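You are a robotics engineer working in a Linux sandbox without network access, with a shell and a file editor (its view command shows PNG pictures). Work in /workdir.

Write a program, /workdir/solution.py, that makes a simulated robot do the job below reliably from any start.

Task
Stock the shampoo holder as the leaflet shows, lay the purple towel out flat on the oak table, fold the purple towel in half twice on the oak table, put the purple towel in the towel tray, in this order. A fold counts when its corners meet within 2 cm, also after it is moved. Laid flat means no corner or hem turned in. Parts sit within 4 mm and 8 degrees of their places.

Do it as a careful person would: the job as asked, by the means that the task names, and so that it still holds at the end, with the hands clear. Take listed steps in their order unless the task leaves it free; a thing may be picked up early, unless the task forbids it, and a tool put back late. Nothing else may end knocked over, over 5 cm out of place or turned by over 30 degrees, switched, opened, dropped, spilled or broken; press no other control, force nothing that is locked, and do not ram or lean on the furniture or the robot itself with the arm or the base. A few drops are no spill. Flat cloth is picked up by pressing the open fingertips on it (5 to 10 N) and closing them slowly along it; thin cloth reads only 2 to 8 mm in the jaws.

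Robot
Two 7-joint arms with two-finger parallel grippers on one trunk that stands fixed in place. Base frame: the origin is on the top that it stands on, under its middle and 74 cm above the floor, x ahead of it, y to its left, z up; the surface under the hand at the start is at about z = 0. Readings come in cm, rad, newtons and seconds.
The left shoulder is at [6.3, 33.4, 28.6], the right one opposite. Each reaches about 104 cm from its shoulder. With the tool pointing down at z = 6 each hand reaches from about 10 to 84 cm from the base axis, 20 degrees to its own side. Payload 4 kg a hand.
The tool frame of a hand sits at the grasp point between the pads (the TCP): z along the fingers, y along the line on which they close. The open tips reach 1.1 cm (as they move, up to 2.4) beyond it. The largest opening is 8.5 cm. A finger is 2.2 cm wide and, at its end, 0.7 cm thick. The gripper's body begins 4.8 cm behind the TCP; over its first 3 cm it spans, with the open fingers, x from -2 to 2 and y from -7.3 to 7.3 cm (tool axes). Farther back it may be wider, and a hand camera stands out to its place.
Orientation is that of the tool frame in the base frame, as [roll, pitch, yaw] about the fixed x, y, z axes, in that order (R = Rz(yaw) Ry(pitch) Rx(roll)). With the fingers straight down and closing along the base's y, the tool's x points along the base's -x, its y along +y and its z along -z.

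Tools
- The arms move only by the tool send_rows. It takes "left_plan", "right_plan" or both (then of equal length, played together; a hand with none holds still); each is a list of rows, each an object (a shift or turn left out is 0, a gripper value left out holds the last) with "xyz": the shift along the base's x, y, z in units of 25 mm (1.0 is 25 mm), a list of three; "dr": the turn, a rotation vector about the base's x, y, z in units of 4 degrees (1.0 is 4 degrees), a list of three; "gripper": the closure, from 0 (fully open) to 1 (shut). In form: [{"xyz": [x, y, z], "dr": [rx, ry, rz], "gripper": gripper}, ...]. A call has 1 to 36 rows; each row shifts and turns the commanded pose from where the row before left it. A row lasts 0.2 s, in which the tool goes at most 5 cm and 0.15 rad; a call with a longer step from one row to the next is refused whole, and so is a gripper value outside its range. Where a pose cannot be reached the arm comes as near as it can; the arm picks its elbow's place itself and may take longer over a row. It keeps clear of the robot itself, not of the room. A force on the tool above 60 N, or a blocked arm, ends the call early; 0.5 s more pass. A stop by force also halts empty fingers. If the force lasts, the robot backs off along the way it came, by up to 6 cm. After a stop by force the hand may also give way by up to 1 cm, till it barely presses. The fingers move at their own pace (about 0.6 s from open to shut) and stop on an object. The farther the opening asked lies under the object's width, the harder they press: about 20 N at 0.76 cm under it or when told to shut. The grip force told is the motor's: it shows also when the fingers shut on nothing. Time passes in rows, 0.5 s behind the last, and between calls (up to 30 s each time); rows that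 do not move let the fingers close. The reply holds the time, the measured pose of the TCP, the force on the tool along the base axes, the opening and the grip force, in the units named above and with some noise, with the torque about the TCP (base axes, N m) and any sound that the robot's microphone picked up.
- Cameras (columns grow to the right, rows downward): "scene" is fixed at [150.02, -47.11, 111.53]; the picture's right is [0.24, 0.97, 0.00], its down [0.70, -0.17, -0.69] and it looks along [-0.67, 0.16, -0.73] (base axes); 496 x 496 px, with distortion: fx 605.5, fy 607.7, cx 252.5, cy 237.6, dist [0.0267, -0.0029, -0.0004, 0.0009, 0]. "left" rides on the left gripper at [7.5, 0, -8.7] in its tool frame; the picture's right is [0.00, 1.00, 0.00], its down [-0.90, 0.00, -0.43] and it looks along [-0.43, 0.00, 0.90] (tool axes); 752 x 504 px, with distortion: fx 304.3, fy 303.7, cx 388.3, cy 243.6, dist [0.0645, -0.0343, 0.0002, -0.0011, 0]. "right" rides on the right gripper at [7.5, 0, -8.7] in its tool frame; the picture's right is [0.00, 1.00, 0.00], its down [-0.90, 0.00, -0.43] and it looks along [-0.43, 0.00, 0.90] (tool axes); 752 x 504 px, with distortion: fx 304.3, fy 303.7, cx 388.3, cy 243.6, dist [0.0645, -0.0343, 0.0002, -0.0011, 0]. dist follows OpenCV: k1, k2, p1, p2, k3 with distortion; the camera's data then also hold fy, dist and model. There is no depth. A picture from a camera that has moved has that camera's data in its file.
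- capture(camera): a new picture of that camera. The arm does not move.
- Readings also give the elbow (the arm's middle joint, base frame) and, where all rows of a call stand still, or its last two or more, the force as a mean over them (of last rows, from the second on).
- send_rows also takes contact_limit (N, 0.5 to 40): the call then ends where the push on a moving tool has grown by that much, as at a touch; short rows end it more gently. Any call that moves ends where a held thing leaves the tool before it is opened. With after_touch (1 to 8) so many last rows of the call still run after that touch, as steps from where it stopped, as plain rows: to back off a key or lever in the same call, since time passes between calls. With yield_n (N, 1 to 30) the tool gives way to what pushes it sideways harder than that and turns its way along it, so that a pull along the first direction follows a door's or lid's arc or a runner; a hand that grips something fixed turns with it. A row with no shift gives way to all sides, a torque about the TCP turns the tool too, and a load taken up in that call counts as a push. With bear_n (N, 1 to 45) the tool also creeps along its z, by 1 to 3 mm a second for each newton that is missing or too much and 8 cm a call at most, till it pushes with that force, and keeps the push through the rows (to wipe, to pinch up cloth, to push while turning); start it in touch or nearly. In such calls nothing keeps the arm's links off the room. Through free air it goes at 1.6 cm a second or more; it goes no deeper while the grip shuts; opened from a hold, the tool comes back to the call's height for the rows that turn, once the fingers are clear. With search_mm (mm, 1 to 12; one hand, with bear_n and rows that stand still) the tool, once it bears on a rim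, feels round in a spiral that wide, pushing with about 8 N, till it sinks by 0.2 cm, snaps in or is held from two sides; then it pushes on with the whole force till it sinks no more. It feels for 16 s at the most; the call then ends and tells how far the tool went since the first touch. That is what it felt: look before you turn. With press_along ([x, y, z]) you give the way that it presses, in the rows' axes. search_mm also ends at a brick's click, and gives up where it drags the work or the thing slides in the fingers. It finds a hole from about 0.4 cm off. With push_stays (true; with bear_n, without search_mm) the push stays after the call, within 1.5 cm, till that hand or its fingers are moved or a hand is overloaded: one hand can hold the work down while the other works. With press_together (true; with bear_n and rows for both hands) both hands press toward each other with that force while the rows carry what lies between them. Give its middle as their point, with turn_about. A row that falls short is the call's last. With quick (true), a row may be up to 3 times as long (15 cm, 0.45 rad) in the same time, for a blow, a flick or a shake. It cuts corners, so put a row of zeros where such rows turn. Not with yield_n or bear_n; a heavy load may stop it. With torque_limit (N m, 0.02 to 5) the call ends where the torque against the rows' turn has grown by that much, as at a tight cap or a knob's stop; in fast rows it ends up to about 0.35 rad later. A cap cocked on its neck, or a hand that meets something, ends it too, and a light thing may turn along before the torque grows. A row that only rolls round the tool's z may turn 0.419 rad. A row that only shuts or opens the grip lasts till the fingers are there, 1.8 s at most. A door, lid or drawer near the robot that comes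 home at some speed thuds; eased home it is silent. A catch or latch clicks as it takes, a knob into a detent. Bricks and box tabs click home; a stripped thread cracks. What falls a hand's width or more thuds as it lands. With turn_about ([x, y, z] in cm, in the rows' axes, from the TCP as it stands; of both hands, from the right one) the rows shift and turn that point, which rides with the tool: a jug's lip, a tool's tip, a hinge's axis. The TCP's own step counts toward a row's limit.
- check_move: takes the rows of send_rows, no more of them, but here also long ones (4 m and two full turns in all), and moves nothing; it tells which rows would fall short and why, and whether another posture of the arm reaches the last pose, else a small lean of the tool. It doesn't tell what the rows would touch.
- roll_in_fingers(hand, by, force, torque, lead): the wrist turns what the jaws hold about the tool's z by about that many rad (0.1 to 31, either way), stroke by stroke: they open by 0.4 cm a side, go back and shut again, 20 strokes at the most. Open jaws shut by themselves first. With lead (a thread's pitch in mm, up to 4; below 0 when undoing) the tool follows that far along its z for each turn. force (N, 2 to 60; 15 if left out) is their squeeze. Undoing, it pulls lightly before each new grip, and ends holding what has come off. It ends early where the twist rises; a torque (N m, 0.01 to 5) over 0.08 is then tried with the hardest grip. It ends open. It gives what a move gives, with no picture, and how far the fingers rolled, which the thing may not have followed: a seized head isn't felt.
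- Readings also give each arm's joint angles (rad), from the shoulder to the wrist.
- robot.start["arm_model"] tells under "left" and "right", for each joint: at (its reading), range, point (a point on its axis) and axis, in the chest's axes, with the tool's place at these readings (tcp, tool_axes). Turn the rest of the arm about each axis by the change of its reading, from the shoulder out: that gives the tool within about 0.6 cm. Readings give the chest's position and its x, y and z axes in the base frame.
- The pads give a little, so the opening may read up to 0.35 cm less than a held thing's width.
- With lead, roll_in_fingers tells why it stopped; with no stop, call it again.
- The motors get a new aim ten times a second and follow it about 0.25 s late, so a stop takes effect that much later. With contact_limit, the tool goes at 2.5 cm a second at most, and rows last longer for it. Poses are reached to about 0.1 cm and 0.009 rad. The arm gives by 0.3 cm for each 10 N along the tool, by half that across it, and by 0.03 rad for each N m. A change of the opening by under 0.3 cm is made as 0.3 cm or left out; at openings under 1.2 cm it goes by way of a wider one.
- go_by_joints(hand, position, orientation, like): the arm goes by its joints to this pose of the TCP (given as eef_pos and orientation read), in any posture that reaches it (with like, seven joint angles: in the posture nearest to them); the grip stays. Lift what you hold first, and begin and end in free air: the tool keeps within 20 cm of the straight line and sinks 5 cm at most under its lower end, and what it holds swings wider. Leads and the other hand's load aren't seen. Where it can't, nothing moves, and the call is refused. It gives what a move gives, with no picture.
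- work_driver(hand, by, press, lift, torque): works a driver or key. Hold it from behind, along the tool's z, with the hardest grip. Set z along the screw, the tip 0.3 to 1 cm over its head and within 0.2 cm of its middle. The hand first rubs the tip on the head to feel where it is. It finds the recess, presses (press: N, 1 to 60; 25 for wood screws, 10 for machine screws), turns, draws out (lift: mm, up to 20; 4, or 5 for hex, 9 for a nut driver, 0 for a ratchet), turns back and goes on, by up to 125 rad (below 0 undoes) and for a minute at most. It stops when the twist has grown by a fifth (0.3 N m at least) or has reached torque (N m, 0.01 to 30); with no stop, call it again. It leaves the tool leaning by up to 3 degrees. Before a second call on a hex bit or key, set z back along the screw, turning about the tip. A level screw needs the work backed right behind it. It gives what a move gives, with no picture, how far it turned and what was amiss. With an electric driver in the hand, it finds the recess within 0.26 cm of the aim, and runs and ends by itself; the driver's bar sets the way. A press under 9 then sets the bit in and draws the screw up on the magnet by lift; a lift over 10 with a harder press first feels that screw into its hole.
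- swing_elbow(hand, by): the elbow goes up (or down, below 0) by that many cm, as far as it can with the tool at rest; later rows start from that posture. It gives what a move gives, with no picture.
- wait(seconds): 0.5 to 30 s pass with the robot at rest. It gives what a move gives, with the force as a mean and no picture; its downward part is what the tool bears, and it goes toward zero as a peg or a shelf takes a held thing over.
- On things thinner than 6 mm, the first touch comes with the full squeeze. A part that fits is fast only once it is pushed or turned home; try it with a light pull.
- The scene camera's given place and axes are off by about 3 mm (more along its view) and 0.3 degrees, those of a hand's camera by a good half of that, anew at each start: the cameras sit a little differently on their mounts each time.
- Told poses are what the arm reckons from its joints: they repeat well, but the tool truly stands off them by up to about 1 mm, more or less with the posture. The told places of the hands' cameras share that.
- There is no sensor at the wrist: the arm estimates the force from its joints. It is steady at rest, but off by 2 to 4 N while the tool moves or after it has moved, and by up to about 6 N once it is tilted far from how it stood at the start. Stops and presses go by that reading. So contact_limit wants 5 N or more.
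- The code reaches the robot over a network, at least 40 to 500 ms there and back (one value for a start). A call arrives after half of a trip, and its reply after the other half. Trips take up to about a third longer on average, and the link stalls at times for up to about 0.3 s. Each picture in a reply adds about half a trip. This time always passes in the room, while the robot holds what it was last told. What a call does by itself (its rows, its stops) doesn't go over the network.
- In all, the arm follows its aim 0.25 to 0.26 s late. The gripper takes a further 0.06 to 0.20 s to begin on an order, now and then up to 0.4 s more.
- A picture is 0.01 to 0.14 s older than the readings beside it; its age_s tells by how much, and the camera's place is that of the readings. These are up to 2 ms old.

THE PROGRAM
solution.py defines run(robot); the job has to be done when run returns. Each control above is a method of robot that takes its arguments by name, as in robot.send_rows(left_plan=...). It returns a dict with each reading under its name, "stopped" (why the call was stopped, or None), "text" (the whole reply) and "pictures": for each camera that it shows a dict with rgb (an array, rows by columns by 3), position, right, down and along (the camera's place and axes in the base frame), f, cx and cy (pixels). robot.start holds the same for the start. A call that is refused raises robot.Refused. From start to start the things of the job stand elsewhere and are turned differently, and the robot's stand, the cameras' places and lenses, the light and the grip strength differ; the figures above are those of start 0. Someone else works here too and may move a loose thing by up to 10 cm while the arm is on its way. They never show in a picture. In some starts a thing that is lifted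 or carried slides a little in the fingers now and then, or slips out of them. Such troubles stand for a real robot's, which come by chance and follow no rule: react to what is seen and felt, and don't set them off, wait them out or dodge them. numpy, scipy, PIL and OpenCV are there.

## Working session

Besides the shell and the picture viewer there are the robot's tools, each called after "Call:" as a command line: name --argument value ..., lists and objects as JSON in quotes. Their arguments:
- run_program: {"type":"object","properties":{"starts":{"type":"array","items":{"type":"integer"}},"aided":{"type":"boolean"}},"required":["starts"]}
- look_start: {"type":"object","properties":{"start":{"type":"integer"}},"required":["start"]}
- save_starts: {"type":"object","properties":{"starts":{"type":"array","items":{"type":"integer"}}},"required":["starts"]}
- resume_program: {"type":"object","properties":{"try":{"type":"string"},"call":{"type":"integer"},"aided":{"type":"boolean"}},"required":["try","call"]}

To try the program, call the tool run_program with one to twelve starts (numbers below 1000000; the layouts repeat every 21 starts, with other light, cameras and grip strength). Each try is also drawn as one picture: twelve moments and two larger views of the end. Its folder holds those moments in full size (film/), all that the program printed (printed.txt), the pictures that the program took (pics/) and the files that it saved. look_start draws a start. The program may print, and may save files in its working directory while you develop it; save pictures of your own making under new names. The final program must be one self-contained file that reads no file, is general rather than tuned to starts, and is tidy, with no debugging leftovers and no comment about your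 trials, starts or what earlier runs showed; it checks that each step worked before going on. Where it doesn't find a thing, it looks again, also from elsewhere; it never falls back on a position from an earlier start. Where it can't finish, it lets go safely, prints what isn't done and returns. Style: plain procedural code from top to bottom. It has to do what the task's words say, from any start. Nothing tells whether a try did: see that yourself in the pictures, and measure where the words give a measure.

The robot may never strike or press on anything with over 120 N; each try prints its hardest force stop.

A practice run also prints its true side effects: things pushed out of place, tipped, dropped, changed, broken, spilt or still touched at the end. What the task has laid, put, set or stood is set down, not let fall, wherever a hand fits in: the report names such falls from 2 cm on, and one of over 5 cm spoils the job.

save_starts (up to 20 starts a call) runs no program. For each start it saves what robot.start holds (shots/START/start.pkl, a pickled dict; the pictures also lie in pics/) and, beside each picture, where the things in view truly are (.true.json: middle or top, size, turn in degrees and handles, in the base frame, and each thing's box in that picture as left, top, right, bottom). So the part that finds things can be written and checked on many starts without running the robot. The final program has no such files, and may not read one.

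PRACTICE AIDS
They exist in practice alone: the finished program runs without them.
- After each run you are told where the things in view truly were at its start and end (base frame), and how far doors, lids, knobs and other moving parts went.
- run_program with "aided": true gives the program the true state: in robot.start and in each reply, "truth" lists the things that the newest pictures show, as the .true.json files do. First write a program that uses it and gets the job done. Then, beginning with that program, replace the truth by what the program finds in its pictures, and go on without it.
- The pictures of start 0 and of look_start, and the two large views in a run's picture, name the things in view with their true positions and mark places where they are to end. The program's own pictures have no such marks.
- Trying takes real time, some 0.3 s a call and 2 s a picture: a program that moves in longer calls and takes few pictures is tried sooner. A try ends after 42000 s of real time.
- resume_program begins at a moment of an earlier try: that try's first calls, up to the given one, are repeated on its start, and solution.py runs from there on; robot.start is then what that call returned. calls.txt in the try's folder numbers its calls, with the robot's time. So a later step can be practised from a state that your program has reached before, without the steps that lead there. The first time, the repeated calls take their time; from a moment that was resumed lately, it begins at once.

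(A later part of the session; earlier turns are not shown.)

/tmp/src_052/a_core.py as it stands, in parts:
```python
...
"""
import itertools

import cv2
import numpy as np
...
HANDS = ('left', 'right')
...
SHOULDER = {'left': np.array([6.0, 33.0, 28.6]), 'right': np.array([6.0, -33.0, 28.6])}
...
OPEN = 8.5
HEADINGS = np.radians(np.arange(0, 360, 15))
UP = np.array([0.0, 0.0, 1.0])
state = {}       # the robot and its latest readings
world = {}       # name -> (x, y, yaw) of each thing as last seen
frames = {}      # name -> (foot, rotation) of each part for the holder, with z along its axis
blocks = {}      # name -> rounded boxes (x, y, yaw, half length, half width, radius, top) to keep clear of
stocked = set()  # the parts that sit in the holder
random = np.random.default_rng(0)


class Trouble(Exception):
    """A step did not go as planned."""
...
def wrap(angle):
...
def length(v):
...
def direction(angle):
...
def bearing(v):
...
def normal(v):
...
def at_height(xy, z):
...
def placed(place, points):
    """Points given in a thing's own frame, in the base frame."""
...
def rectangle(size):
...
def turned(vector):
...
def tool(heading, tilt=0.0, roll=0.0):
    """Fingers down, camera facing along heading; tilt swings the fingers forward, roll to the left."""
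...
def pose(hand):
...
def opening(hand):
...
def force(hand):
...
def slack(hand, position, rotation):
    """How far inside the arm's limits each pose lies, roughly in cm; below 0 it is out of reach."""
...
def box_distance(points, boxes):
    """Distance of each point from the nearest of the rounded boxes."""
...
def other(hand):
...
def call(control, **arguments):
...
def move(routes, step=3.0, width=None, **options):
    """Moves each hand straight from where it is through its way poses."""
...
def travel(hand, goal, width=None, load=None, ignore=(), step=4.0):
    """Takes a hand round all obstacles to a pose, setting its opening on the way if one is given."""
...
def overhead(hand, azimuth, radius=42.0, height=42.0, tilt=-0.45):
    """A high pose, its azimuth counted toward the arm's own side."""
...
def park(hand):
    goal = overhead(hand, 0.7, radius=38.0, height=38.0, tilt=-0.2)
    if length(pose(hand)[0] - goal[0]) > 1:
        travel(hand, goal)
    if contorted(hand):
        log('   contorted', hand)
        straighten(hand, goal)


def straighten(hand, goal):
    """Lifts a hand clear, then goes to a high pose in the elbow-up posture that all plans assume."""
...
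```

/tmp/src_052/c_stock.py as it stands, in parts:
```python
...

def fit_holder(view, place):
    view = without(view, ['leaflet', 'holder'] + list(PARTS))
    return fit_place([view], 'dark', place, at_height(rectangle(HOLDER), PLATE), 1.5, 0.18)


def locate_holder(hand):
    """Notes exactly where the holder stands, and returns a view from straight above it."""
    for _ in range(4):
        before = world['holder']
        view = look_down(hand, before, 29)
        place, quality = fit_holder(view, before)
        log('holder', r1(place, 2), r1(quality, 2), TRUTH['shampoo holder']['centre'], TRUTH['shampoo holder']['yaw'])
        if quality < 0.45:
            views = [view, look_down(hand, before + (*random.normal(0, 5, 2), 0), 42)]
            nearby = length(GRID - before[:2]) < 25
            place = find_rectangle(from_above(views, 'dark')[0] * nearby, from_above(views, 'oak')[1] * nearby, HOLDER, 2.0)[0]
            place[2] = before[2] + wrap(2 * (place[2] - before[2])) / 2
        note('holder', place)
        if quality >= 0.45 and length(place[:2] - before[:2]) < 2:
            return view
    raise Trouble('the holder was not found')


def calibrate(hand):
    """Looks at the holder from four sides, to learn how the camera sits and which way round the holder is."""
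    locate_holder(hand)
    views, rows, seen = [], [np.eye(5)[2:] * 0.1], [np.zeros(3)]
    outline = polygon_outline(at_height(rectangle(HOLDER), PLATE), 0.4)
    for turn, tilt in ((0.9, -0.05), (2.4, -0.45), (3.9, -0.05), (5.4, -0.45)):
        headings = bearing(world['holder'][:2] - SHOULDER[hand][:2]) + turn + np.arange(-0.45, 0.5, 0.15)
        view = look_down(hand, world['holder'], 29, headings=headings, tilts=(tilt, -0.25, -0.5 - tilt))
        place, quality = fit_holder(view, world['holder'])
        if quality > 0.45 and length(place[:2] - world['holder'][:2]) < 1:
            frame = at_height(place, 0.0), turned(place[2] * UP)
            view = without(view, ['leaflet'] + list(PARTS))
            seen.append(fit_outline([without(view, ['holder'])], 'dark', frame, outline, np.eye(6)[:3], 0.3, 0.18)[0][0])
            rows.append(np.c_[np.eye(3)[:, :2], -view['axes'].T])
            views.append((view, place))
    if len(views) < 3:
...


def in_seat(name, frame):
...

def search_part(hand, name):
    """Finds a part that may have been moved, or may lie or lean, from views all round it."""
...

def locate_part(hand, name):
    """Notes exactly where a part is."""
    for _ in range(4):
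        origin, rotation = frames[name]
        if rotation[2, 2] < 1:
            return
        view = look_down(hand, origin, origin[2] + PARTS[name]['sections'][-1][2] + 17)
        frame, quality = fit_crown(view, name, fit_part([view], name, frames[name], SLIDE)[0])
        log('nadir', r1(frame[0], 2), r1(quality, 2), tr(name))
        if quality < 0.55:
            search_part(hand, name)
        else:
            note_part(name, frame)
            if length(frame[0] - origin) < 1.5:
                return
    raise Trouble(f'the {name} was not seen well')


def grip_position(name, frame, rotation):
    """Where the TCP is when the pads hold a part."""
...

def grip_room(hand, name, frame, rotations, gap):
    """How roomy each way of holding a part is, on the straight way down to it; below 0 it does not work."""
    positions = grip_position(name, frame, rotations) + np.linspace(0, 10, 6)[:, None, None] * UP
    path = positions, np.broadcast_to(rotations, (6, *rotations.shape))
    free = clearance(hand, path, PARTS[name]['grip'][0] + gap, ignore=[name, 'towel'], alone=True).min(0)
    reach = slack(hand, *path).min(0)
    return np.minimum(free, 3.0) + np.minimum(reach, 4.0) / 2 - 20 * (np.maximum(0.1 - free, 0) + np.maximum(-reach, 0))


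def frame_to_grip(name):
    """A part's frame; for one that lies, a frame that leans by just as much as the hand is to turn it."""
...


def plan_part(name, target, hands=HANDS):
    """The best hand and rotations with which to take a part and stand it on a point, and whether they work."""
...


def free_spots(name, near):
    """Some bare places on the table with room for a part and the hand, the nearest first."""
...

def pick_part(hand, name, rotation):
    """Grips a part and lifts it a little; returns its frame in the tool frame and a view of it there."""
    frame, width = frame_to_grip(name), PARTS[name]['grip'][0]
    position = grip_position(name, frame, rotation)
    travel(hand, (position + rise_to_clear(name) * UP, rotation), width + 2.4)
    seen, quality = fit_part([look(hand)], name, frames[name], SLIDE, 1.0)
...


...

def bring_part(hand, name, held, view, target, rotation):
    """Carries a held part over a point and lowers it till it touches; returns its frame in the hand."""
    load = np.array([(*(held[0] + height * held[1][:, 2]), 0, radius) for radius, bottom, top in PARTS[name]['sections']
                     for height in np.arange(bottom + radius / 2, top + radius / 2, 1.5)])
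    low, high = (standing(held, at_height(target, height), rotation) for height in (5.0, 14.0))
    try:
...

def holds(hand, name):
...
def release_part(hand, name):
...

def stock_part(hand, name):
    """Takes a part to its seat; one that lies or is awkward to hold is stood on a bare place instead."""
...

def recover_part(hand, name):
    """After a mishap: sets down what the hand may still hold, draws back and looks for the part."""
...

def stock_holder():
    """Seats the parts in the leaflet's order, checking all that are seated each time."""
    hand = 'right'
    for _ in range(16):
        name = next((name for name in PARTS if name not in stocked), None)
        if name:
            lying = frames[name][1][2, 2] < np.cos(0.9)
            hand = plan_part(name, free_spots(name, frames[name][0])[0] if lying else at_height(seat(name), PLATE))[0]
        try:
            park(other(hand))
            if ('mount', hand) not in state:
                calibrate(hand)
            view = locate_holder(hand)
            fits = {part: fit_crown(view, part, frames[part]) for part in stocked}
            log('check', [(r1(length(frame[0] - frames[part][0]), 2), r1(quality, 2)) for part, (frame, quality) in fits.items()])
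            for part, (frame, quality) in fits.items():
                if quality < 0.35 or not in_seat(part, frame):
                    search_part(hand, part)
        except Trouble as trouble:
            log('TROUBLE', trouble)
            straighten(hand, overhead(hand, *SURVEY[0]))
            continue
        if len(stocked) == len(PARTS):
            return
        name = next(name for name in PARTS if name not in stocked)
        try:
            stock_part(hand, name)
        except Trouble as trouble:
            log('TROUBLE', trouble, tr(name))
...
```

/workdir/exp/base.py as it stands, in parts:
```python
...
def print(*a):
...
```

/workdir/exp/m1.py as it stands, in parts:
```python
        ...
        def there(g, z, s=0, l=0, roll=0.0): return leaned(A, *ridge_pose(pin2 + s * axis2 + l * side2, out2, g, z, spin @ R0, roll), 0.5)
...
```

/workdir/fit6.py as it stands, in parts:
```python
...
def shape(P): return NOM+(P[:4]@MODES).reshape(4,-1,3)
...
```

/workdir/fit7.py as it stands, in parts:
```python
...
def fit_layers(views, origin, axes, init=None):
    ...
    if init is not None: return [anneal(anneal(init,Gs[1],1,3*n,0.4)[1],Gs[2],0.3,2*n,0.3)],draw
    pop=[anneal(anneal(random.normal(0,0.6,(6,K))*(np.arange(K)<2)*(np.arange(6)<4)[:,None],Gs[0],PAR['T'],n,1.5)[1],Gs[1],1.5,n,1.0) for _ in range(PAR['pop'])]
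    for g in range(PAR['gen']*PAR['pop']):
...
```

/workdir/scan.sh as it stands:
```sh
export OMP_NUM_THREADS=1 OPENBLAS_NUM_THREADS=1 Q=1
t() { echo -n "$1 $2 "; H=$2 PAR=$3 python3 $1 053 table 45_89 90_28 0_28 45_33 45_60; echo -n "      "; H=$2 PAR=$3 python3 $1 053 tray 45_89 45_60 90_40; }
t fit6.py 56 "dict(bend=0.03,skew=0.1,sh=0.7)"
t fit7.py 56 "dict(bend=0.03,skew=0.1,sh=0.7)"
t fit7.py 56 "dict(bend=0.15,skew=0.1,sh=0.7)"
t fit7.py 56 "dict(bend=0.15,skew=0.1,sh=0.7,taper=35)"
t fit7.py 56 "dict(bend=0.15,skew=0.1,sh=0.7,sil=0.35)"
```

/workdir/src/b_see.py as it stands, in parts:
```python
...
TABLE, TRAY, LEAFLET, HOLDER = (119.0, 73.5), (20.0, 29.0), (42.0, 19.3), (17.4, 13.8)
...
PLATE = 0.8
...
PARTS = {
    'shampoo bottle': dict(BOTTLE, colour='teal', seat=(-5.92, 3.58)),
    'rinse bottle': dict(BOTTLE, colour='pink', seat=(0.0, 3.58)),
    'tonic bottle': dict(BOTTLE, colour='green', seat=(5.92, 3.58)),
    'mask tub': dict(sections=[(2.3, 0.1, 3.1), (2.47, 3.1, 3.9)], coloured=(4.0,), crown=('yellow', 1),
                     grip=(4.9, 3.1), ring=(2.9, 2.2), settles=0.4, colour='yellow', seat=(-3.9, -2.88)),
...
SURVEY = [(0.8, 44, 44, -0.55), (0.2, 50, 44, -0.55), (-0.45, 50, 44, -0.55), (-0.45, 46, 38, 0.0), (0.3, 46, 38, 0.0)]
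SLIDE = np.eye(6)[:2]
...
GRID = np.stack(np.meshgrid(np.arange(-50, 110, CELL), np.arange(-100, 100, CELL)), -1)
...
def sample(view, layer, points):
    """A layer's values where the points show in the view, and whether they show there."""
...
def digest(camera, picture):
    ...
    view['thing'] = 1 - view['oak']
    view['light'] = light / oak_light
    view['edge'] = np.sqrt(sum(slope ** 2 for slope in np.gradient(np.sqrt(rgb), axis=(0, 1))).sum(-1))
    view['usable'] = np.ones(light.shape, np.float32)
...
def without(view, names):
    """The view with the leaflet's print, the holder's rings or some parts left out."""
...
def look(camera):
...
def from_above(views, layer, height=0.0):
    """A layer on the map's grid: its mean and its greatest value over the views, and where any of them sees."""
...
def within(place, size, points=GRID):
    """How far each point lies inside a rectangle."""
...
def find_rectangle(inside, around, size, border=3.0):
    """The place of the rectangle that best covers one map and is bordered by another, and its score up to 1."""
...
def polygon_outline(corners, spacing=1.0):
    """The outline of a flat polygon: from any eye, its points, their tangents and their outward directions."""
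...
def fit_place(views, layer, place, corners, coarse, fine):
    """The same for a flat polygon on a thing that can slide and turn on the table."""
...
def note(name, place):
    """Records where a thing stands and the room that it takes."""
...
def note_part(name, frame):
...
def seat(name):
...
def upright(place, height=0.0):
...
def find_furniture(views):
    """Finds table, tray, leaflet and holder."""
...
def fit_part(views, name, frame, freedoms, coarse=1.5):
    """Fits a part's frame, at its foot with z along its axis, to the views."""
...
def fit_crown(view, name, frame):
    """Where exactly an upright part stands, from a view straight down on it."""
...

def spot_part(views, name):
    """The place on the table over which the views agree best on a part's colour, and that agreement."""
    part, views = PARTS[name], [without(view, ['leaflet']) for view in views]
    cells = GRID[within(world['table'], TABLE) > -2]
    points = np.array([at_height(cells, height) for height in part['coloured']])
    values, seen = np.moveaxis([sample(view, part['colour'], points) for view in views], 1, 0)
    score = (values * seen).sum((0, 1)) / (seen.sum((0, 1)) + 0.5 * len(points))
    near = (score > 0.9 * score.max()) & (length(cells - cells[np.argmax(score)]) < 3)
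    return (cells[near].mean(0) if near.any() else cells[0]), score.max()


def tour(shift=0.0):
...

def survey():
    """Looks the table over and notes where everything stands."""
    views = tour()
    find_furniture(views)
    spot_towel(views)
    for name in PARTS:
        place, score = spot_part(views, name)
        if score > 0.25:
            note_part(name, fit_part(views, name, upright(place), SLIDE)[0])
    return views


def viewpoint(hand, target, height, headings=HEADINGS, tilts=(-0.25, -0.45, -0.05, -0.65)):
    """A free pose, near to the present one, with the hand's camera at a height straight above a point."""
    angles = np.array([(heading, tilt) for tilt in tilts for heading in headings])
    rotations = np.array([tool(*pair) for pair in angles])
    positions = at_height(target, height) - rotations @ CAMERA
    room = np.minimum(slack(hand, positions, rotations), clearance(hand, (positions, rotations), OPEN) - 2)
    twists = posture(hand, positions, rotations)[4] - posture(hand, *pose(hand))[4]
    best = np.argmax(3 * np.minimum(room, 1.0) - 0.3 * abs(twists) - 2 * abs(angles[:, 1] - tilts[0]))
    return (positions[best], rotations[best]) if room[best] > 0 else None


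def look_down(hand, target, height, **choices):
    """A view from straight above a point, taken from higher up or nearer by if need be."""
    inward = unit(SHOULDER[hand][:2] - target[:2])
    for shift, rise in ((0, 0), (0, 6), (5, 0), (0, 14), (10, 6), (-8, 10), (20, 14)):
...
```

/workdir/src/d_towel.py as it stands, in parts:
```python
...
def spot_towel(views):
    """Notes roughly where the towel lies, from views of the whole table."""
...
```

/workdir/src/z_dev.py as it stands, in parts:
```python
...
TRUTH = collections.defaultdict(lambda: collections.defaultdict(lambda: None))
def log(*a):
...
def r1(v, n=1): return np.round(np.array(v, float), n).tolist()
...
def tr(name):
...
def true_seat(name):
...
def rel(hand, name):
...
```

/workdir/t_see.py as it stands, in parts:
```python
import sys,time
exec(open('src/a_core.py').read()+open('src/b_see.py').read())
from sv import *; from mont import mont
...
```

```bash
cd /workdir; cp -r src /tmp/src_054; python3 - <<'EOF'
import re
def sub(s, a, b):
    assert s.count(a) == 1, (s.count(a), a)
    return s.replace(a, b)
def swap(s, name, new):
    m = re.search(r'^def %s\(.*?(?=^\S|\Z)' % name, s[s.index('def %s(' % name):].replace('\n', '\n', 1), re.S | re.M)
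    i = s.index('def %s(' % name); j = re.compile(r'\n\n\n(?=\S)|\Z').search(s, i).start()
    return s[:i] + new.strip('\n') + s[j:]

s = open('src/a_core.py').read()
s = sub(s, "import itertools\n", "import itertools\nfrom contextlib import suppress\n")
s = sub(s, "stocked = set()  # the parts that sit in the holder\n", "stocked = set()  # the parts that sit in the holder\nlost = set()     # the parts that have to be looked for\n")
s = s.rstrip('\n') + '''


def draw_back():
    """Takes both hands up and out of the way, by their joints if no planned way gets them there."""
    for hand in sorted(HANDS, key=lambda hand: -pose(hand)[0][2]):
        try:
            park(hand)
        except Trouble:
            with suppress(Trouble):
                straighten(hand, overhead(hand, *SURVEY[0]))
'''
open('src/a_core.py', 'w').write(s)

s = open('src/b_see.py').read()
s = sub(s, "    view['light'] = light / oak_light\n", "    view['light'], view['rgb'] = light / oak_light, rgb\n")
s = swap(s, 'spot_part', '''
def spot_part(views, name):
    """The place on the table over which the views agree best on a part's colour, and that agreement."""
    part, views = PARTS[name], [without(view, ['leaflet']) for view in views]
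    on_table, score = within(world['table'], TABLE) > -2, np.zeros(GRID.shape[:2])
    points = np.array([at_height(GRID[on_table], height) for height in part['coloured']])
    values, seen = np.moveaxis([sample(view, part['colour'], points) for view in views], 1, 0)
    score[on_table] = (values * seen).sum((0, 1)) / (seen.sum((0, 1)) + 0.5 * len(points))
    score = ndimage.uniform_filter(score, 5)
    return GRID[np.unravel_index(score.argmax(), score.shape)], score.max()
''')
s = swap(s, 'tour', '''
def tour(scatter=0.0):
    """Views of the whole table from both hands and from the fixed camera."""
    views, shift = [], random.normal(0, scatter)
    for hand in ('right', 'left'):
        for azimuth, radius, height, tilt in SURVEY:
            try:
                travel(hand, overhead(hand, azimuth + shift, radius, height, tilt), OPEN)
                views.append(look(hand))
            except Trouble:
                draw_back()
        park(hand)
    return views + [look('scene')]
''')
s = swap(s, 'survey', '''
def survey():
    """Looks the table over, from other places too if need be, and notes where everything stands."""
    for hand in HANDS:
        straighten(hand, overhead(hand, *SURVEY[0]))
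    for scatter in (0.0, 0.2, 0.2, 0.3):
        with suppress(Trouble):
            views = tour(scatter)
            find_furniture(views)
            spot_towel(views)
            for name in PARTS:
                place, score = spot_part(views, name)
                log('spot', name, r1(place), r1(score, 2))
                note_part(name, fit_part(views, name, upright(place), SLIDE)[0])
                if score < 0.25:
                    lost.add(name)
            return
    raise Trouble('the things of the job were not all found')


def hand_near(place):
    """The hand that is best placed to look at a place; the other one gets out of the way."""
    hand = min(HANDS, key=lambda hand: abs(length(place[:2] - SHOULDER[hand][:2]) - 45) - 8 * (('mount', hand) in state))
    park(other(hand))
    return hand
''')
open('src/b_see.py', 'w').write(s)

s = open('src/c_stock.py').read()
s = swap(s, 'fit_holder', '''
def fit_holder(view, place):
    """The holder's place in a view, and the contrast, up to 1, along the worse pair of its edges."""
    view, corners = without(view, ['leaflet', 'holder'] + list(PARTS)), at_height(rectangle(HOLDER), PLATE)
    place = fit_place([view], 'dark', place, corners, 1.5, 0.18)[0]
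    points, tangents, _ = polygon_outline(corners, 0.4)(None)
    outward = at_height(-normal(tangents), 0.0)
    (inner, seen), (outer, also) = [sample(view, 'dark', placed(place, points + step * outward)) for step in (-0.3, 0.3)]
    weights = abs(tangents[:, :2]).T * seen * also
    return place, (weights @ (inner - outer) / (weights.sum(1) + 1)).min()
''')
s = swap(s, 'locate_holder', '''
def locate_holder(hand):
    """Notes exactly where the holder stands, and returns a view from straight above it."""
    for _ in range(5):
        before = world['holder']
        view = look_down(hand, before, 29)
        place, quality = fit_holder(view, before)
        log('holder', r1(place, 2), r1(quality, 2), TRUTH['shampoo holder']['centre'], TRUTH['shampoo holder']['yaw'])
        if quality < 0.4:
            views = [look_down(hand, before[:2] + 12 * direction(angle), 38) for angle in np.arange(3) * 2.1 + random.random()]
            nearby = length(GRID - before[:2]) < 25
            place = find_rectangle(from_above(views, 'dark', PLATE)[1] * nearby, from_above(views, 'oak')[1] * nearby, HOLDER, 2.0)[0]
            place[2] = before[2] + wrap(2 * (place[2] - before[2])) / 2
        note('holder', place)
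        if quality >= 0.4 and length(place[:2] - before[:2]) < 2:
            return view
    raise Trouble('the holder was not found')
''')
s = sub(s, "if quality > 0.45 and length(place[:2] - world['holder'][:2]) < 1:", "if quality > 0.4 and length(place[:2] - world['holder'][:2]) < 1:")
s = swap(s, 'search_part', '''
def fit_loose_part(views, name, place):
    """The frame of a part near a place that may stand, lean or lie, and how well it fits."""
    part, views = PARTS[name], [without(view, ['leaflet']) for view in views]

    def agreement(points):
        values, seen = np.moveaxis([sample(view, part['colour'], points) for view in views], 1, 0)
        return (values * seen).sum(0) / np.maximum(seen.sum(0), 2)

    points = np.concatenate([at_height(GRID[length(GRID - place) < 12], height) for height in np.arange(0.5, 11)])
    votes = agreement(points)
    centre, fits = points[votes >= 0.85 * votes.max()].mean(0), []
    for azimuth, lean in [(0, 0)] + [(azimuth, lean) for lean in (0.5, 1.1, 1.6, 2.2, 2.9) for azimuth in HEADINGS[::2]]:
        rotation = turned(azimuth * UP) @ turned((0, lean, 0))
        start = centre - np.mean(part['coloured']) * rotation[:, 2], rotation
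        freedoms = np.vstack([np.eye(6)[:3], np.c_[np.zeros((2, 3)), rotation.T[:2]]])
        (origin, rotation), quality = fit_part(views, name, start, freedoms, 2.0)
        lowest = min(origin[2] + end * rotation[2, 2] - radius * length(rotation[:2, 2]) for radius, *ends in part['sections'] for end in ends)
        afloat = max(-lowest, lowest - (3.0 if within(world['holder'], HOLDER, origin) > -4 else 0.8), 0)
        colour = agreement(origin + np.outer(part['coloured'], rotation[:, 2])).mean()
        fits.append((quality + 0.5 * colour - 0.2 * afloat + 0.15 * (rotation[2, 2] > 0.99), origin, rotation))
    score, origin, rotation = max(fits, key=lambda fit: fit[0])
    log('search', name, r1(score, 2), r1(centre), r1(origin, 2), r1(rotation[:, 2], 2), 'centre', r1(origin + rotation[:, 2] * part['sections'][-1][2] / 2), tr(name))
    if rotation[2, 2] < 0.99:
        return (origin, rotation), score
    gaps = {thing: length(origin[:2] - seat(thing)) for thing in PARTS}
    levels = [0.0] if within(world['holder'], HOLDER, origin) < -1 else [PARTS[thing]['ring'][1] for thing in PARTS if gaps[thing] < 6]
    levels = [PLATE] if gaps[name] < 0.7 else levels + [PLATE] * (min(gaps.values()) < 1.2 or not levels)
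    return fit_part(views, name, upright(origin, min(levels, key=lambda level: abs(level - origin[2]))), SLIDE, 0.6)[0], score


def search_part(name):
    """Finds a part that has been moved or has fallen: first near to where it was, then on the whole table."""
    for wide in (False, True, True):
        views = tour(0.15) if wide else [look_down(hand_near(frames[name][0]), frames[name][0], 36)]
        place, score = spot_part(views, name)
        if score > 0.12:
            hand = hand_near(place)
            views = [look_down(hand, place + 11 * direction(angle), 28) for angle in np.arange(4) * np.pi / 2 + random.random()]
            frame, score = fit_loose_part(views, name, place)
            if score > 0.7:
                note_part(name, frame)
                (stocked.add if in_seat(name, frame) else stocked.discard)(name)
                lost.discard(name)
                return
    raise Trouble(f'the {name} was not found')
''')
s = swap(s, 'locate_part', '''
def locate_part(hand, name):
    """Notes exactly where an upright part is."""
    for _ in range(3):
        origin = frames[name][0]
        view = look_down(hand, origin, origin[2] + PARTS[name]['sections'][-1][2] + 17)
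        frame, quality = fit_crown(view, name, fit_part([view], name, frames[name], SLIDE)[0])
        log('nadir', r1(frame[0], 2), r1(quality, 2), tr(name))
        if quality < 0.55:
            break
        note_part(name, frame)
        if length(frame[0] - origin) < 1.5:
            return
    if state['setbacks'] < 2:
        raise Trouble(f'the {name} was not seen where it was')
''')
s = sub(s, """    reach = slack(hand, *path).min(0)
    return np.minimum(free, 3.0) + np.minimum(reach, 4.0) / 2 - 20 * (np.maximum(0.1 - free, 0) + np.maximum(-reach, 0))
""", """    reach, least = slack(hand, *path).min(0), 0.1 - 0.2 * min(state['setbacks'], 4)
    return np.minimum(free - least, 3.0) + np.minimum(reach, 4.0) / 2 - 20 * (np.maximum(least - free, 0) + np.maximum(-reach, 0))
""")
s = swap(s, 'frame_to_grip', '''
def lies(name):
    return frames[name][1][2, 2] < np.cos(0.9)


def frame_to_grip(name):
    """A part's frame; for one that lies, a frame that leans by just as much as the hand is to turn it."""
    (origin, rotation), height = frames[name], PARTS[name]['grip'][1]
    if not lies(name):
        return frames[name]
    lean = min(np.arccos(max(rotation[2, 2], -1)) - PARTS[name]['settles'], 1.55)
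    pads = np.maximum(origin + height * rotation[:, 2], (-np.inf, -np.inf, 1.9))
    rotation = turned(bearing(rotation[:, 2]) * UP) @ turned((0, lean, 0))
    return pads - height * rotation[:, 2], rotation
''')
s = swap(s, 'plan_part', '''
def plan_part(name, hands):
    """How to stand a part in its seat, or else on a bare place: (hand, rotation to take, target, rotation to put), or None."""
    frame = frame_to_grip(name)
    axis = frame[1][:, 2]
    lean, tilts = np.arccos(np.clip(axis[2], -1, 1)), np.arange(-1.5, 1.51 if lies(name) else 0.8, 0.15)
    takes = puts = np.array([[tool(heading, tilt) for heading in HEADINGS] for tilt in tilts])
    if lean > 0:
        takes = np.array([[tool(bearing(axis), tilt - lean), tool(bearing(axis) + np.pi, tilt + lean)] for tilt in tilts])
    take_room = {hand: grip_room(hand, name, frame, takes, 2.4) for hand in hands}
    for target in ([] if lies(name) else [at_height(seat(name), PLATE)]) + free_spots(name, frame[0]):
        plans = []
        for hand in hands:
            for k in np.flatnonzero(take_room[hand].max(1) > 0):
                put_room = grip_room(hand, name, upright(target, target[2]), puts[k], 1.6)
                score = take_room[hand][k].max() + put_room.max() - 3 * abs(tilts[k]) + 3 * (('mount', hand) in state)
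                if put_room.max() > 0:
                    plans.append((score + random.normal(0, min(state['setbacks'], 2)), hand,
                                  takes[k, take_room[hand][k].argmax()], target, puts[k, put_room.argmax()]))
        if plans:
            best = max(plans, key=lambda plan: plan[0])
            log('plan', name, best[1], r1(best[0]), r1(target), r1(best[2][:, 2], 2), r1(best[4][:, 2], 2))
            return best[1:]
    log('no plan', name)
    return None
''')
s = sub(s, """    positions = grip_position(name, frame, rotations) + np.linspace(0, 10, 6)[:, None, None] * UP
""", """    positions = np.array([grip_position(name, frame, rotations) + rise * UP for rise in range(0, 11, 2)])
""")
s = sub(s, '''def pick_part(hand, name, rotation):
    """Grips a part and lifts it a little; returns its frame in the tool frame and a view of it there."""
    frame, width = frame_to_grip(name), PARTS[name]['grip'][0]
''', '''def pick_part(hand, name, frame, rotation):
    """Grips a part and lifts it a little; returns its frame in the tool frame and a view of it there."""
    width = PARTS[name]['grip'][0]
''')
s = sub(s, '''def bring_part(hand, name, held, view, target, rotation):
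    """Carries a held part over a point and lowers it till it touches; returns its frame in the hand."""
    load = np.array([(*(held[0] + height * held[1][:, 2]), 0, radius) for radius, bottom, top in PARTS[name]['sections']
                     for height in np.arange(bottom + radius / 2, top + radius / 2, 1.5)])
''', '''def part_load(name, held):
    return np.array([(*(held[0] + height * held[1][:, 2]), 0, radius) for radius, bottom, top in PARTS[name]['sections']
                     for height in np.arange(bottom + radius / 2, top + radius / 2, 1.5)])


def bring_part(hand, name, held, view, target, rotation):
    """Carries a held part over a point and lowers it till it touches; returns its frame in the hand."""
    load = part_load(name, held)
''')
s = swap(s, 'stock_part', '''
def plan_shift(name):
    """How to lay a lying part on a bare place with its top toward the arm: (hand, frame and rotation to take, pose to put)."""
    (origin, rotation), height = frame_to_grip(name), PARTS[name]['grip'][1]
    tilts, best = np.arange(-1.05, 1.1, 0.15), (0.0,)
    takes = np.array([tool(bearing(rotation[:, 2]) + flip, tilt) for flip in (0, np.pi) for tilt in tilts])
    for hand, slide in itertools.product(HANDS, np.arange(0, height - 2, 2.0)):
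        frame = origin - slide * rotation[:, 2], rotation
        take_room = grip_room(hand, name, frame, takes, 2.4) - abs(np.tile(tilts, 2))
        take = takes[take_room.argmax()]
        for spot in free_spots(name, SHOULDER[hand] + (50, 0, 0))[:5] if take_room.max() > -1 else []:
            for astray in np.arange(-2, 4) * np.pi / 3:
                spin = turned((bearing(SHOULDER[hand] - spot) + astray - bearing(rotation[:, 2])) * UP)
                laid = spot + 1.9 * UP - height * spin @ rotation[:, 2], spin @ rotation
                put_room = grip_room(hand, name, laid, spin @ take, 1.6)
                score = 10 + take_room.max() + min(put_room, 3) - 2 * abs(astray) - 0.3 * slide
                if put_room > 0 and score > best[0]:
                    best = score, hand, frame, take, (grip_position(name, laid, spin @ take), spin @ take)
    if len(best) == 1:
        raise Trouble(f'there is no room to take the {name}')
    return best[1:]


def shift_part(name):
    """Moves a part that cannot be stood up where it lies."""
    hand, frame, take, (position, rotation) = plan_shift(name)
    log('shift', hand, r1(position), r1(take[:, 2], 2), r1(rotation[:, 2], 2))
    park(other(hand))
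    held = pick_part(hand, name, frame, take)[0]
    travel(hand, (position + 6 * UP, rotation), load=part_load(name, held), ignore=[name], step=2.5)
    move({hand: [(position - 0.5 * UP, rotation)]}, 0.4, contact_limit=6)
    release_part(hand, name)
    note_part(name, (position + rotation @ held[0], rotation @ held[1]))
    lost.add(name)


def stock_part(hand, name):
    """Takes a part to its seat; one that lies or is awkward to hold is stood on a bare place instead."""
    if frames[name][1][2, 2] == 1:
        locate_part(hand, name)
    plan = plan_part(name, [hand])
    if plan is None and lies(name):
        return shift_part(name)
    if plan is None:
        raise Trouble(f'there is no room to take the {name}')
    _, take, target, put = plan
    held, view = pick_part(hand, name, frame_to_grip(name), take)
    now = bring_part(hand, name, held, view, target, put)

    def sunk():
        return (pose(hand)[0] + pose(hand)[1] @ now[0])[2] < (PLATE + PARTS[name]['ring'][1]) / 2

    log('down', r1(pose(hand)[0] + pose(hand)[1] @ now[0], 2), r1(force(hand)), rel(hand, name))
    if target[2] > 0 and not sunk():
        call('send_rows', **{hand + '_plan': [{}] * 3}, bear_n=8, search_mm=7, press_along=[0, 0, -1])
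        log('SEARCH', r1(pose(hand)[0] + pose(hand)[1] @ now[0], 2), r1(force(hand)), rel(hand, name))
        if not sunk():
            move({hand: [(pose(hand)[0] + 3 * UP, pose(hand)[1])]}, 1.0)
            target = max(free_spots(name, target), key=lambda spot: grip_room(hand, name, upright(spot), put, 1.6))
            bring_part(hand, name, held, view, target, put)
    release_part(hand, name)
    if lies(name):
        lost.add(name)
    note_part(name, upright(target, target[2]))
    log('left', tr(name), true_seat(name))
    if target[2] > 0:
        stocked.add(name)
        state['setbacks'] = 0
''')
s = swap(s, 'recover_part', '''
def let_go_of_part(name):
    """After a mishap: sets down what a hand may still hold, and counts the part as lost."""
    for hand in [hand for hand in HANDS if opening(hand) < OPEN - 0.5]:
        position, rotation = pose(hand)
        if holds(hand, name):
            with suppress(Trouble):
                spot = at_height(free_spots(name, position)[0], 14.0)
                travel(hand, (spot, rotation), load=np.array([(0, 0, 2, drop, 3.0) for drop in (0, 4)]), ignore=[name], step=2.5)
            move({hand: [(at_height(pose(hand)[0], 2.0), pose(hand)[1])]}, 0.5, contact_limit=6)
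        frames[name] = upright(pose(hand)[0])
        if pose(hand)[0][2] < 24:
            release_part(hand, name)
    blocks.pop(name, None)
    lost.add(name)


def check_holder(hand):
    """Notes where the holder stands now, and counts as lost each part that no longer sits in its seat."""
    park(other(hand))
    if ('mount', hand) not in state:
        calibrate(hand)
    view = locate_holder(hand)
    for name in stocked:
        frame, quality = fit_crown(view, name, frames[name])
        log('check', name, r1(length(frame[0] - frames[name][0]), 2), r1(quality, 2))
        if quality < 0.35 or not in_seat(name, frame):
            lost.add(name)
''')
s = swap(s, 'stock_holder', '''
def stock_holder():
    """Seats the parts in the leaflet's order, checking all that are seated each time."""
    hand = min(HANDS, key=lambda hand: length(world['holder'][:2] - SHOULDER[hand][:2]))
    for _ in range(30):
        name = None
        try:
            searched = set(lost)
            for part in searched:
                search_part(part)
            missing = [part for part in PARTS if part not in stocked]
            plan = plan_part(missing[0], HANDS) if missing else None
            hand = plan[0] if plan else hand
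            check_holder(hand)
            lost.difference_update(searched)
            if not lost and not missing:
                return
            if not lost:
                name = missing[0]
                stock_part(hand, name)
        except Trouble as trouble:
            log('TROUBLE', trouble, name and tr(name))
            state['setbacks'] += 1
            if name:
                let_go_of_part(name)
            draw_back()
    raise Trouble('a part would not go into its seat')
''')
open('src/c_stock.py', 'w').write(s)
EOF
python3 -c "
import pickle; w=pickle.load(open('/workdir/worlds.pkl','rb')); print(type(w), len(w)); k=list(w)[0]; print(k, type(w[k]), [type(x) for x in w[k]], w[k][0].keys() if isinstance(w[k],(list,tuple)) else w[k].keys())"; cat t_pl.py | head -20; cat scan.txt
```

```text
<class 'dict'> 21
11 <class 'dict'> [<class 'str'>, <class 'str'>, <class 'str'>, <class 'str'>, <class 'str'>] dict_keys(['n', 'run', 'world', 'blocks', 'reading'])
exec(open('dev.py').read())
W=pickle.load(open('worlds.pkl','rb'))
ks=[int(a) for a in sys.argv[1:]] or sorted(W)
for k in ks:
    world.clear(); world.update(W[k]['world']); blocks.clear(); blocks.update(W[k]['blocks']); state['reading']=W[k]['reading']
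    stocked.update(PARTS); note('holder', world['holder'])
    t0=time.time(); choose_spread(); t1=time.time()
    note_towel(world['spread'],TOWEL)
    corners=placed(world['spread'],rectangle(TOWEL))
    plan=plan_first_fold(corners); t2=time.time()
    ways=plan[3]; c=world['spread'][:2]
    goal=c+np.array([21.75,13])@ways; corner=c+np.array([-21.75,13])@ways
    p2=plan_second_fold(corner,goal,ways[1]); t3=time.time()
    p3=plan_carry(goal,ways); t4=time.time()
    p4=plan_tug(world['tray'][:2]+(-5.5,0.5)@p3[3],p3[3][0])
    print(k,'F1',r1(plan[0]),'F2',r1(p2[0]),list(p2[1] or []),'carry',r1(p3[0]),list(p3[1] or []),'tug',r1(p4[0]),list(p4[1] or []),'t',r1(np.diff([t0,t1,t2,t3,t4])),flush=True)
fit6.py 56 dict(bend=0.03,skew=0.1,sh=0.7) 14 mean err [0.24, 0.18, 0.24, 0.14] n>0.5 [2 1 1 1] spread err [0.0, 0.12]
      dict(bend=0.03,skew=0.1,sh=0.7) 11 mean err [0.63, 0.49, 0.63, 0.84] n>0.5 [6 3 4 4] spread err [0.01, 0.64]
fit7.py 56 
```

```bash
cd /workdir; sed -i 's/^        travel(hand, goal)$/        travel(hand, goal, OPEN)/' src/a_core.py; grep -n "travel(hand, goal" src/a_core.py; cat > t_ly.py <<'EOF'
import dev
from dev import *
dev.log=lambda *a:None
W=pickle.load(open('worlds.pkl','rb')); rng=np.random.default_rng(int(sys.argv[1])); import collections; R=collections.Counter(); names=list(PARTS); T=[]
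def settle(name,xy,az,z0=0):
    lean=1.95 if name=='scalp brush' else 1.57 if 'bottle' in name else rng.choice([1.53,3.1])
    rot=turned(az*UP)@turned((0,lean,0)); low=min(e*rot[2,2]-r*length(rot[:2,2]) for r,*es in PARTS[name]['sections'] for e in es)
    return at_height(xy-rot[:2,2]*PARTS[name]['sections'][-1][2]/2,z0-low),rot
for k in sorted(W):
  for rep in range(2):
    world.clear(); world.update(W[k]['world']); blocks.clear(); blocks.update(W[k]['blocks']); state.clear(); state['reading']=W[k]['reading']; state['setbacks']=1
    i=rng.integers(5); name=names[i]; home=np.array(blocks[name][0][:2]) if name in blocks else world['holder'][:2]
    stocked.clear(); stocked.update(names[:i]); note('holder',world['holder']); blocks.pop(name,None)
    for _ in range(200):
        xy=home+rng.uniform(0,1)*(world['holder'][:2]-home)+rng.normal(0,7,2); f=settle(name,xy,rng.uniform(0,6.28))
        pts=np.array([f[0]+h*f[1][:,2] for h in np.linspace(1,PARTS[name]['sections'][-1][2]-1,4)])
        if (box_distance(at_height(pts,0.3),[b for n in blocks for b in blocks[n]])>2.0).all() and within(world['table'],TABLE,pts).min()>2: break
    res='fail3'; t=time.time()
    for step in range(3):
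        note_part(name,f)
        if plan_part(name,HANDS): res=f'ok{step}'; break
        try: hand,frame,take,(pos,rot)=plan_shift(name)
        except Trouble: res=f'noshift{step}'; break
        p0=grip_position(name,frame,take); S=rot@take.T; f=(at_height(pos+S@(f[0]-p0),f[0][2]),S@f[1])
    T.append(time.time()-t); R[name.split()[-1],res]+=1
    if not res.startswith('ok'): print(k,name,res,r1(xy),r1(f[1][:,2],2),flush=True)
print(sorted(R.items()),r1(np.percentile(T,[50,100])))
EOF
timeout 500 python3 t_ly.py 0; cat scan.txt
```

```text
323:def travel(hand, goal, width=None, load=None, ignore=(), step=4.0):
349:        travel(hand, goal, OPEN)
3 scalp brush noshift0 [43.0, -49.8] [0.63, -0.68, -0.37]
15 tonic bottle noshift0 [62.5, -26.4] [1.0, 0.06, 0.0]
16 shampoo bottle noshift0 [54.2, -27.2] [0.9, -0.43, 0.0]
17 mask tub noshift0 [58.8, -53.6] [0.03, 0.03, -1.0]
18 mask tub noshift0 [46.8, -42.1] [0.01, -0.04, -1.0]
[(('bottle', 'noshift0'), 2), (('bottle', 'ok0'), 23), (('bottle', 'ok1'), 2), (('brush', 'noshift0'), 1), (('brush', 'ok0'), 8), (('tub', 'noshift0'), 2), (('tub', 'ok0'), 4)] [0.2, 0.5]
fit6.py 56 dict(bend=0.03,skew=0.1,sh=0.7) 14 mean err [0.24, 0.18, 0.24, 0.14] n>0.5 [2 1 1 1] spread err [0.0, 0.12]
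      dict(bend=0.03,skew=0.1,sh=0.7) 11 mean err [0.63, 0.49, 0.63, 0.84] n>0.5 [6 3 4 4] spread err [0.01, 0.64]
fit7.py 56 dict(bend=0.03,skew=0.1,sh=0.7) 14 mean err [0.32, 0.16, 0.11, 0.19] n>0.5 [3 1 0 1] spread err [0.06, 0.2]
      
```

```bash
cd /workdir; python3 - <<'EOF'
s=open('src/c_stock.py').read()
s=s.replace("grip_room(hand, name, frame, takes, 2.4)","grip_room(hand, name, frame, takes, finger_gap())").replace("rotation), width + 2.4)","rotation), width + finger_gap())")
s=s.replace('''def grip_room(''','''def finger_gap():
    """How much wider than a part the fingers open to take it; less once roomier ways have failed."""
    return 2.4 if state['setbacks'] < 2 else 1.3


def grip_room(''')
open('src/c_stock.py','w').write(s)
EOF
sed -i "s/state\['setbacks'\]=1/state['setbacks']=4/" t_ly.py; timeout 500 python3 t_ly.py 0;  timeout 500 python3 t_ly.py 1; sleep 300; cat scan.txt
```

```text
3 scalp brush noshift0 [43.0, -49.8] [0.63, -0.68, -0.37]
[(('bottle', 'ok0'), 25), (('bottle', 'ok1'), 2), (('brush', 'noshift0'), 1), (('brush', 'ok0'), 8), (('tub', 'ok0'), 5), (('tub', 'ok1'), 1)] [0.2, 0.4]
1 mask tub fail3 [54.6, -15.4] [-0.04, -0.0, -1.0]
[(('bottle', 'ok0'), 25), (('bottle', 'ok1'), 2), (('brush', 'ok0'), 8), (('brush', 'ok1'), 2), (('tub', 'fail3'), 1), (('tub', 'ok0'), 3), (('tub', 'ok1'), 1)] [0.2, 1.0]
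fit6.py 56 dict(bend=0.03,skew=0.1,sh=0.7) 14 mean err [0.24, 0.18, 0.24, 0.14] n>0.5 [2 1 1 1] spread err [0.0, 0.12]
      dict(bend=0.03,skew=0.1,sh=0.7) 11 mean err [0.63, 0.49, 0.63, 0.84] n>0.5 [6 3 4 4] spread err [0.01, 0.64]
fit7.py 56 dict(bend=0.03,skew=0.1,sh=0.7) 14 mean err [0.32, 0.16, 0.11, 0.19] n>0.5 [3 1 0 1] spread err [0.06, 0.2]
      dict(bend=0.03,skew=0.1,sh=0.7) 11 mean err [0.6, 0.68, 0.45, 0.87] n>0.5 [5 3 3 5] spread err [0.02, 0.99]
fit7.py 56 dict(bend=0.15,skew=0.1,sh=0.7) 14 mean err [0.23, 0.19, 0.22, 0.13] n>0.5 [2 2 1 0] spread err [0.01, 0.16]
      dict(bend=0.15,skew=0.1,sh=0.7) 11 mean err [0.44, 0.39, 0.48, 0.84] n>0.5 [3 3 4 4] spread err [-0.21, 0.56]
fit7.py 56 dict(bend=0.15,skew=0.1,sh=0.7,taper=35) 14 mean err [0.24, 0.15, 0.11, 0.09] n>0.5 [2 0 0 0] spread err [-0.01, 0.18]
      dict(bend=0.15,skew=0.1,sh=0.7,taper=35) 11 mean err [0.42, 0.49, 0.66, 0.98] n>0.5 [3 3 5 5] spread err [-0.06, 0.84]
fit7.py 56 
```

```bash
cd /workdir; sleep 100; pkill -f scan.sh; pkill -f fit7.py; tail -2 scan.txt; sed -i "s/random.normal(0,0.6,(6,K))\*(np.arange(K)<2)\*(np.arange(6)<4)\[:,None\]/(random.normal(0,PAR.get('init',0.6),(6,K))-PAR.get('back',0)*(np.arange(6)==3)[:,None]*(np.arange(K)==0))*(np.arange(K)<2)*(np.arange(6)<4)[:,None]/" fit7.py
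export OMP_NUM_THREADS=1 OPENBLAS_NUM_THREADS=1; H=68 PAR="dict(bend=0.15,skew=0.1,sh=0.7,taper=30,init=1.0,back=0.7,cu=1.5,pop=14)" python3 fit7.py 053 tray 45_89 45_60 90_40
```

```text
fit7.py 56 dict(bend=0.15,skew=0.1,sh=0.7,sil=0.35) 14 mean err [0.32, 0.17, 0.11, 0.08] n>0.5 [2 1 0 0] spread err [0.08, 0.32]
      dict(bend=0.15,skew=0.1,sh=0.7,sil=0.35) 11 mean err [0.55, 0.42, 0.57, 0.62] n>0.5 [5 2 3 3] spread err [0.14, 0.99]
start0   3 true 2.5 est 2.7 err [1.0, 0.2, 0.2, 0.2] scores [1511, 1487, 1482] true init 1220 [0.5, 1.0, 0.3, 0.4] 12s
start1   3 true 3.0 est 3.0 err [0.2, 0.1, 0.0, 0.3] scores [2220, 2187, 2182] true init 1964 [0.2, 0.3, 0.2, 0.2] 12s
start12  3 true 2.5 est 2.5 err [0.4, 0.2, 0.2, 0.2] scores [639, 628, 626] true init 530 [0.5, 0.1, 0.1, 0.5] 11s
start13  3 true 0.5 est 2.8 err [2.3, 0.4, 0.3, 0.1] scores [1636, 1627, 1626] true init 1572 [0.4, 0.1, 0.1, 0.2] 12s
start13  3 true 1.6 est 3.4 err [1.2, 0.7, 0.7, 0.7] scores [821, 816, 812] true init 644 [0.5, 0.1, 0.3, 0.1] 12s
start13  3 true 2.0 est 1.6 err [1.2, 1.6, 0.3, 1.2] scores [1425, 1424, 1417] true init 1412 [1.2, 0.1, 0.3, 0.1] 12s
start18  2 true 2.6 est 1.5 err [1.0, 0.5, 1.9, 2.6] scores [920, 918, 918] true init 917 [0.1, 0.2, 0.1, 0.1] 9s
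start19  2 true 0.8 est 1.2 err [0.4, 0.0, 1.4, 0.0] scores [1161, 1159, 1158] true init 1106 [0.1, 0.1, 0.1, 0.2] 9s
start5   2 true 2.6 est 2.6 err [0.2, 0.1, 0.1, 0.1] scores [1736, 1716, 1711] true init 1636 [0.3, 0.1, 0.1, 0.1] 9s
start6   3 true 2.5 est 1.8 err [0.1, 0.2, 0.3, 1.1] scores [1701, 1693, 1686] true init 1789 [0.1, 0.0, 0.0, 0.2] 12s
start8   3 true 2.2 est 2.0 err [0.1, 0.0, 0.0, 0.2] scores [2026, 2025, 2023] true init 1989 [0.1, 0.1, 0.1, 0.2] 11s
dict(bend=0.15,skew=0.1,sh=0.7,taper=30,init=1.0,back=0.7,cu=1.5,pop=14) 11 mean err [0.73, 0.37, 0.49, 0.6] n>0.5 [5 3 3 4] spread err [0.18, 0.97]
```

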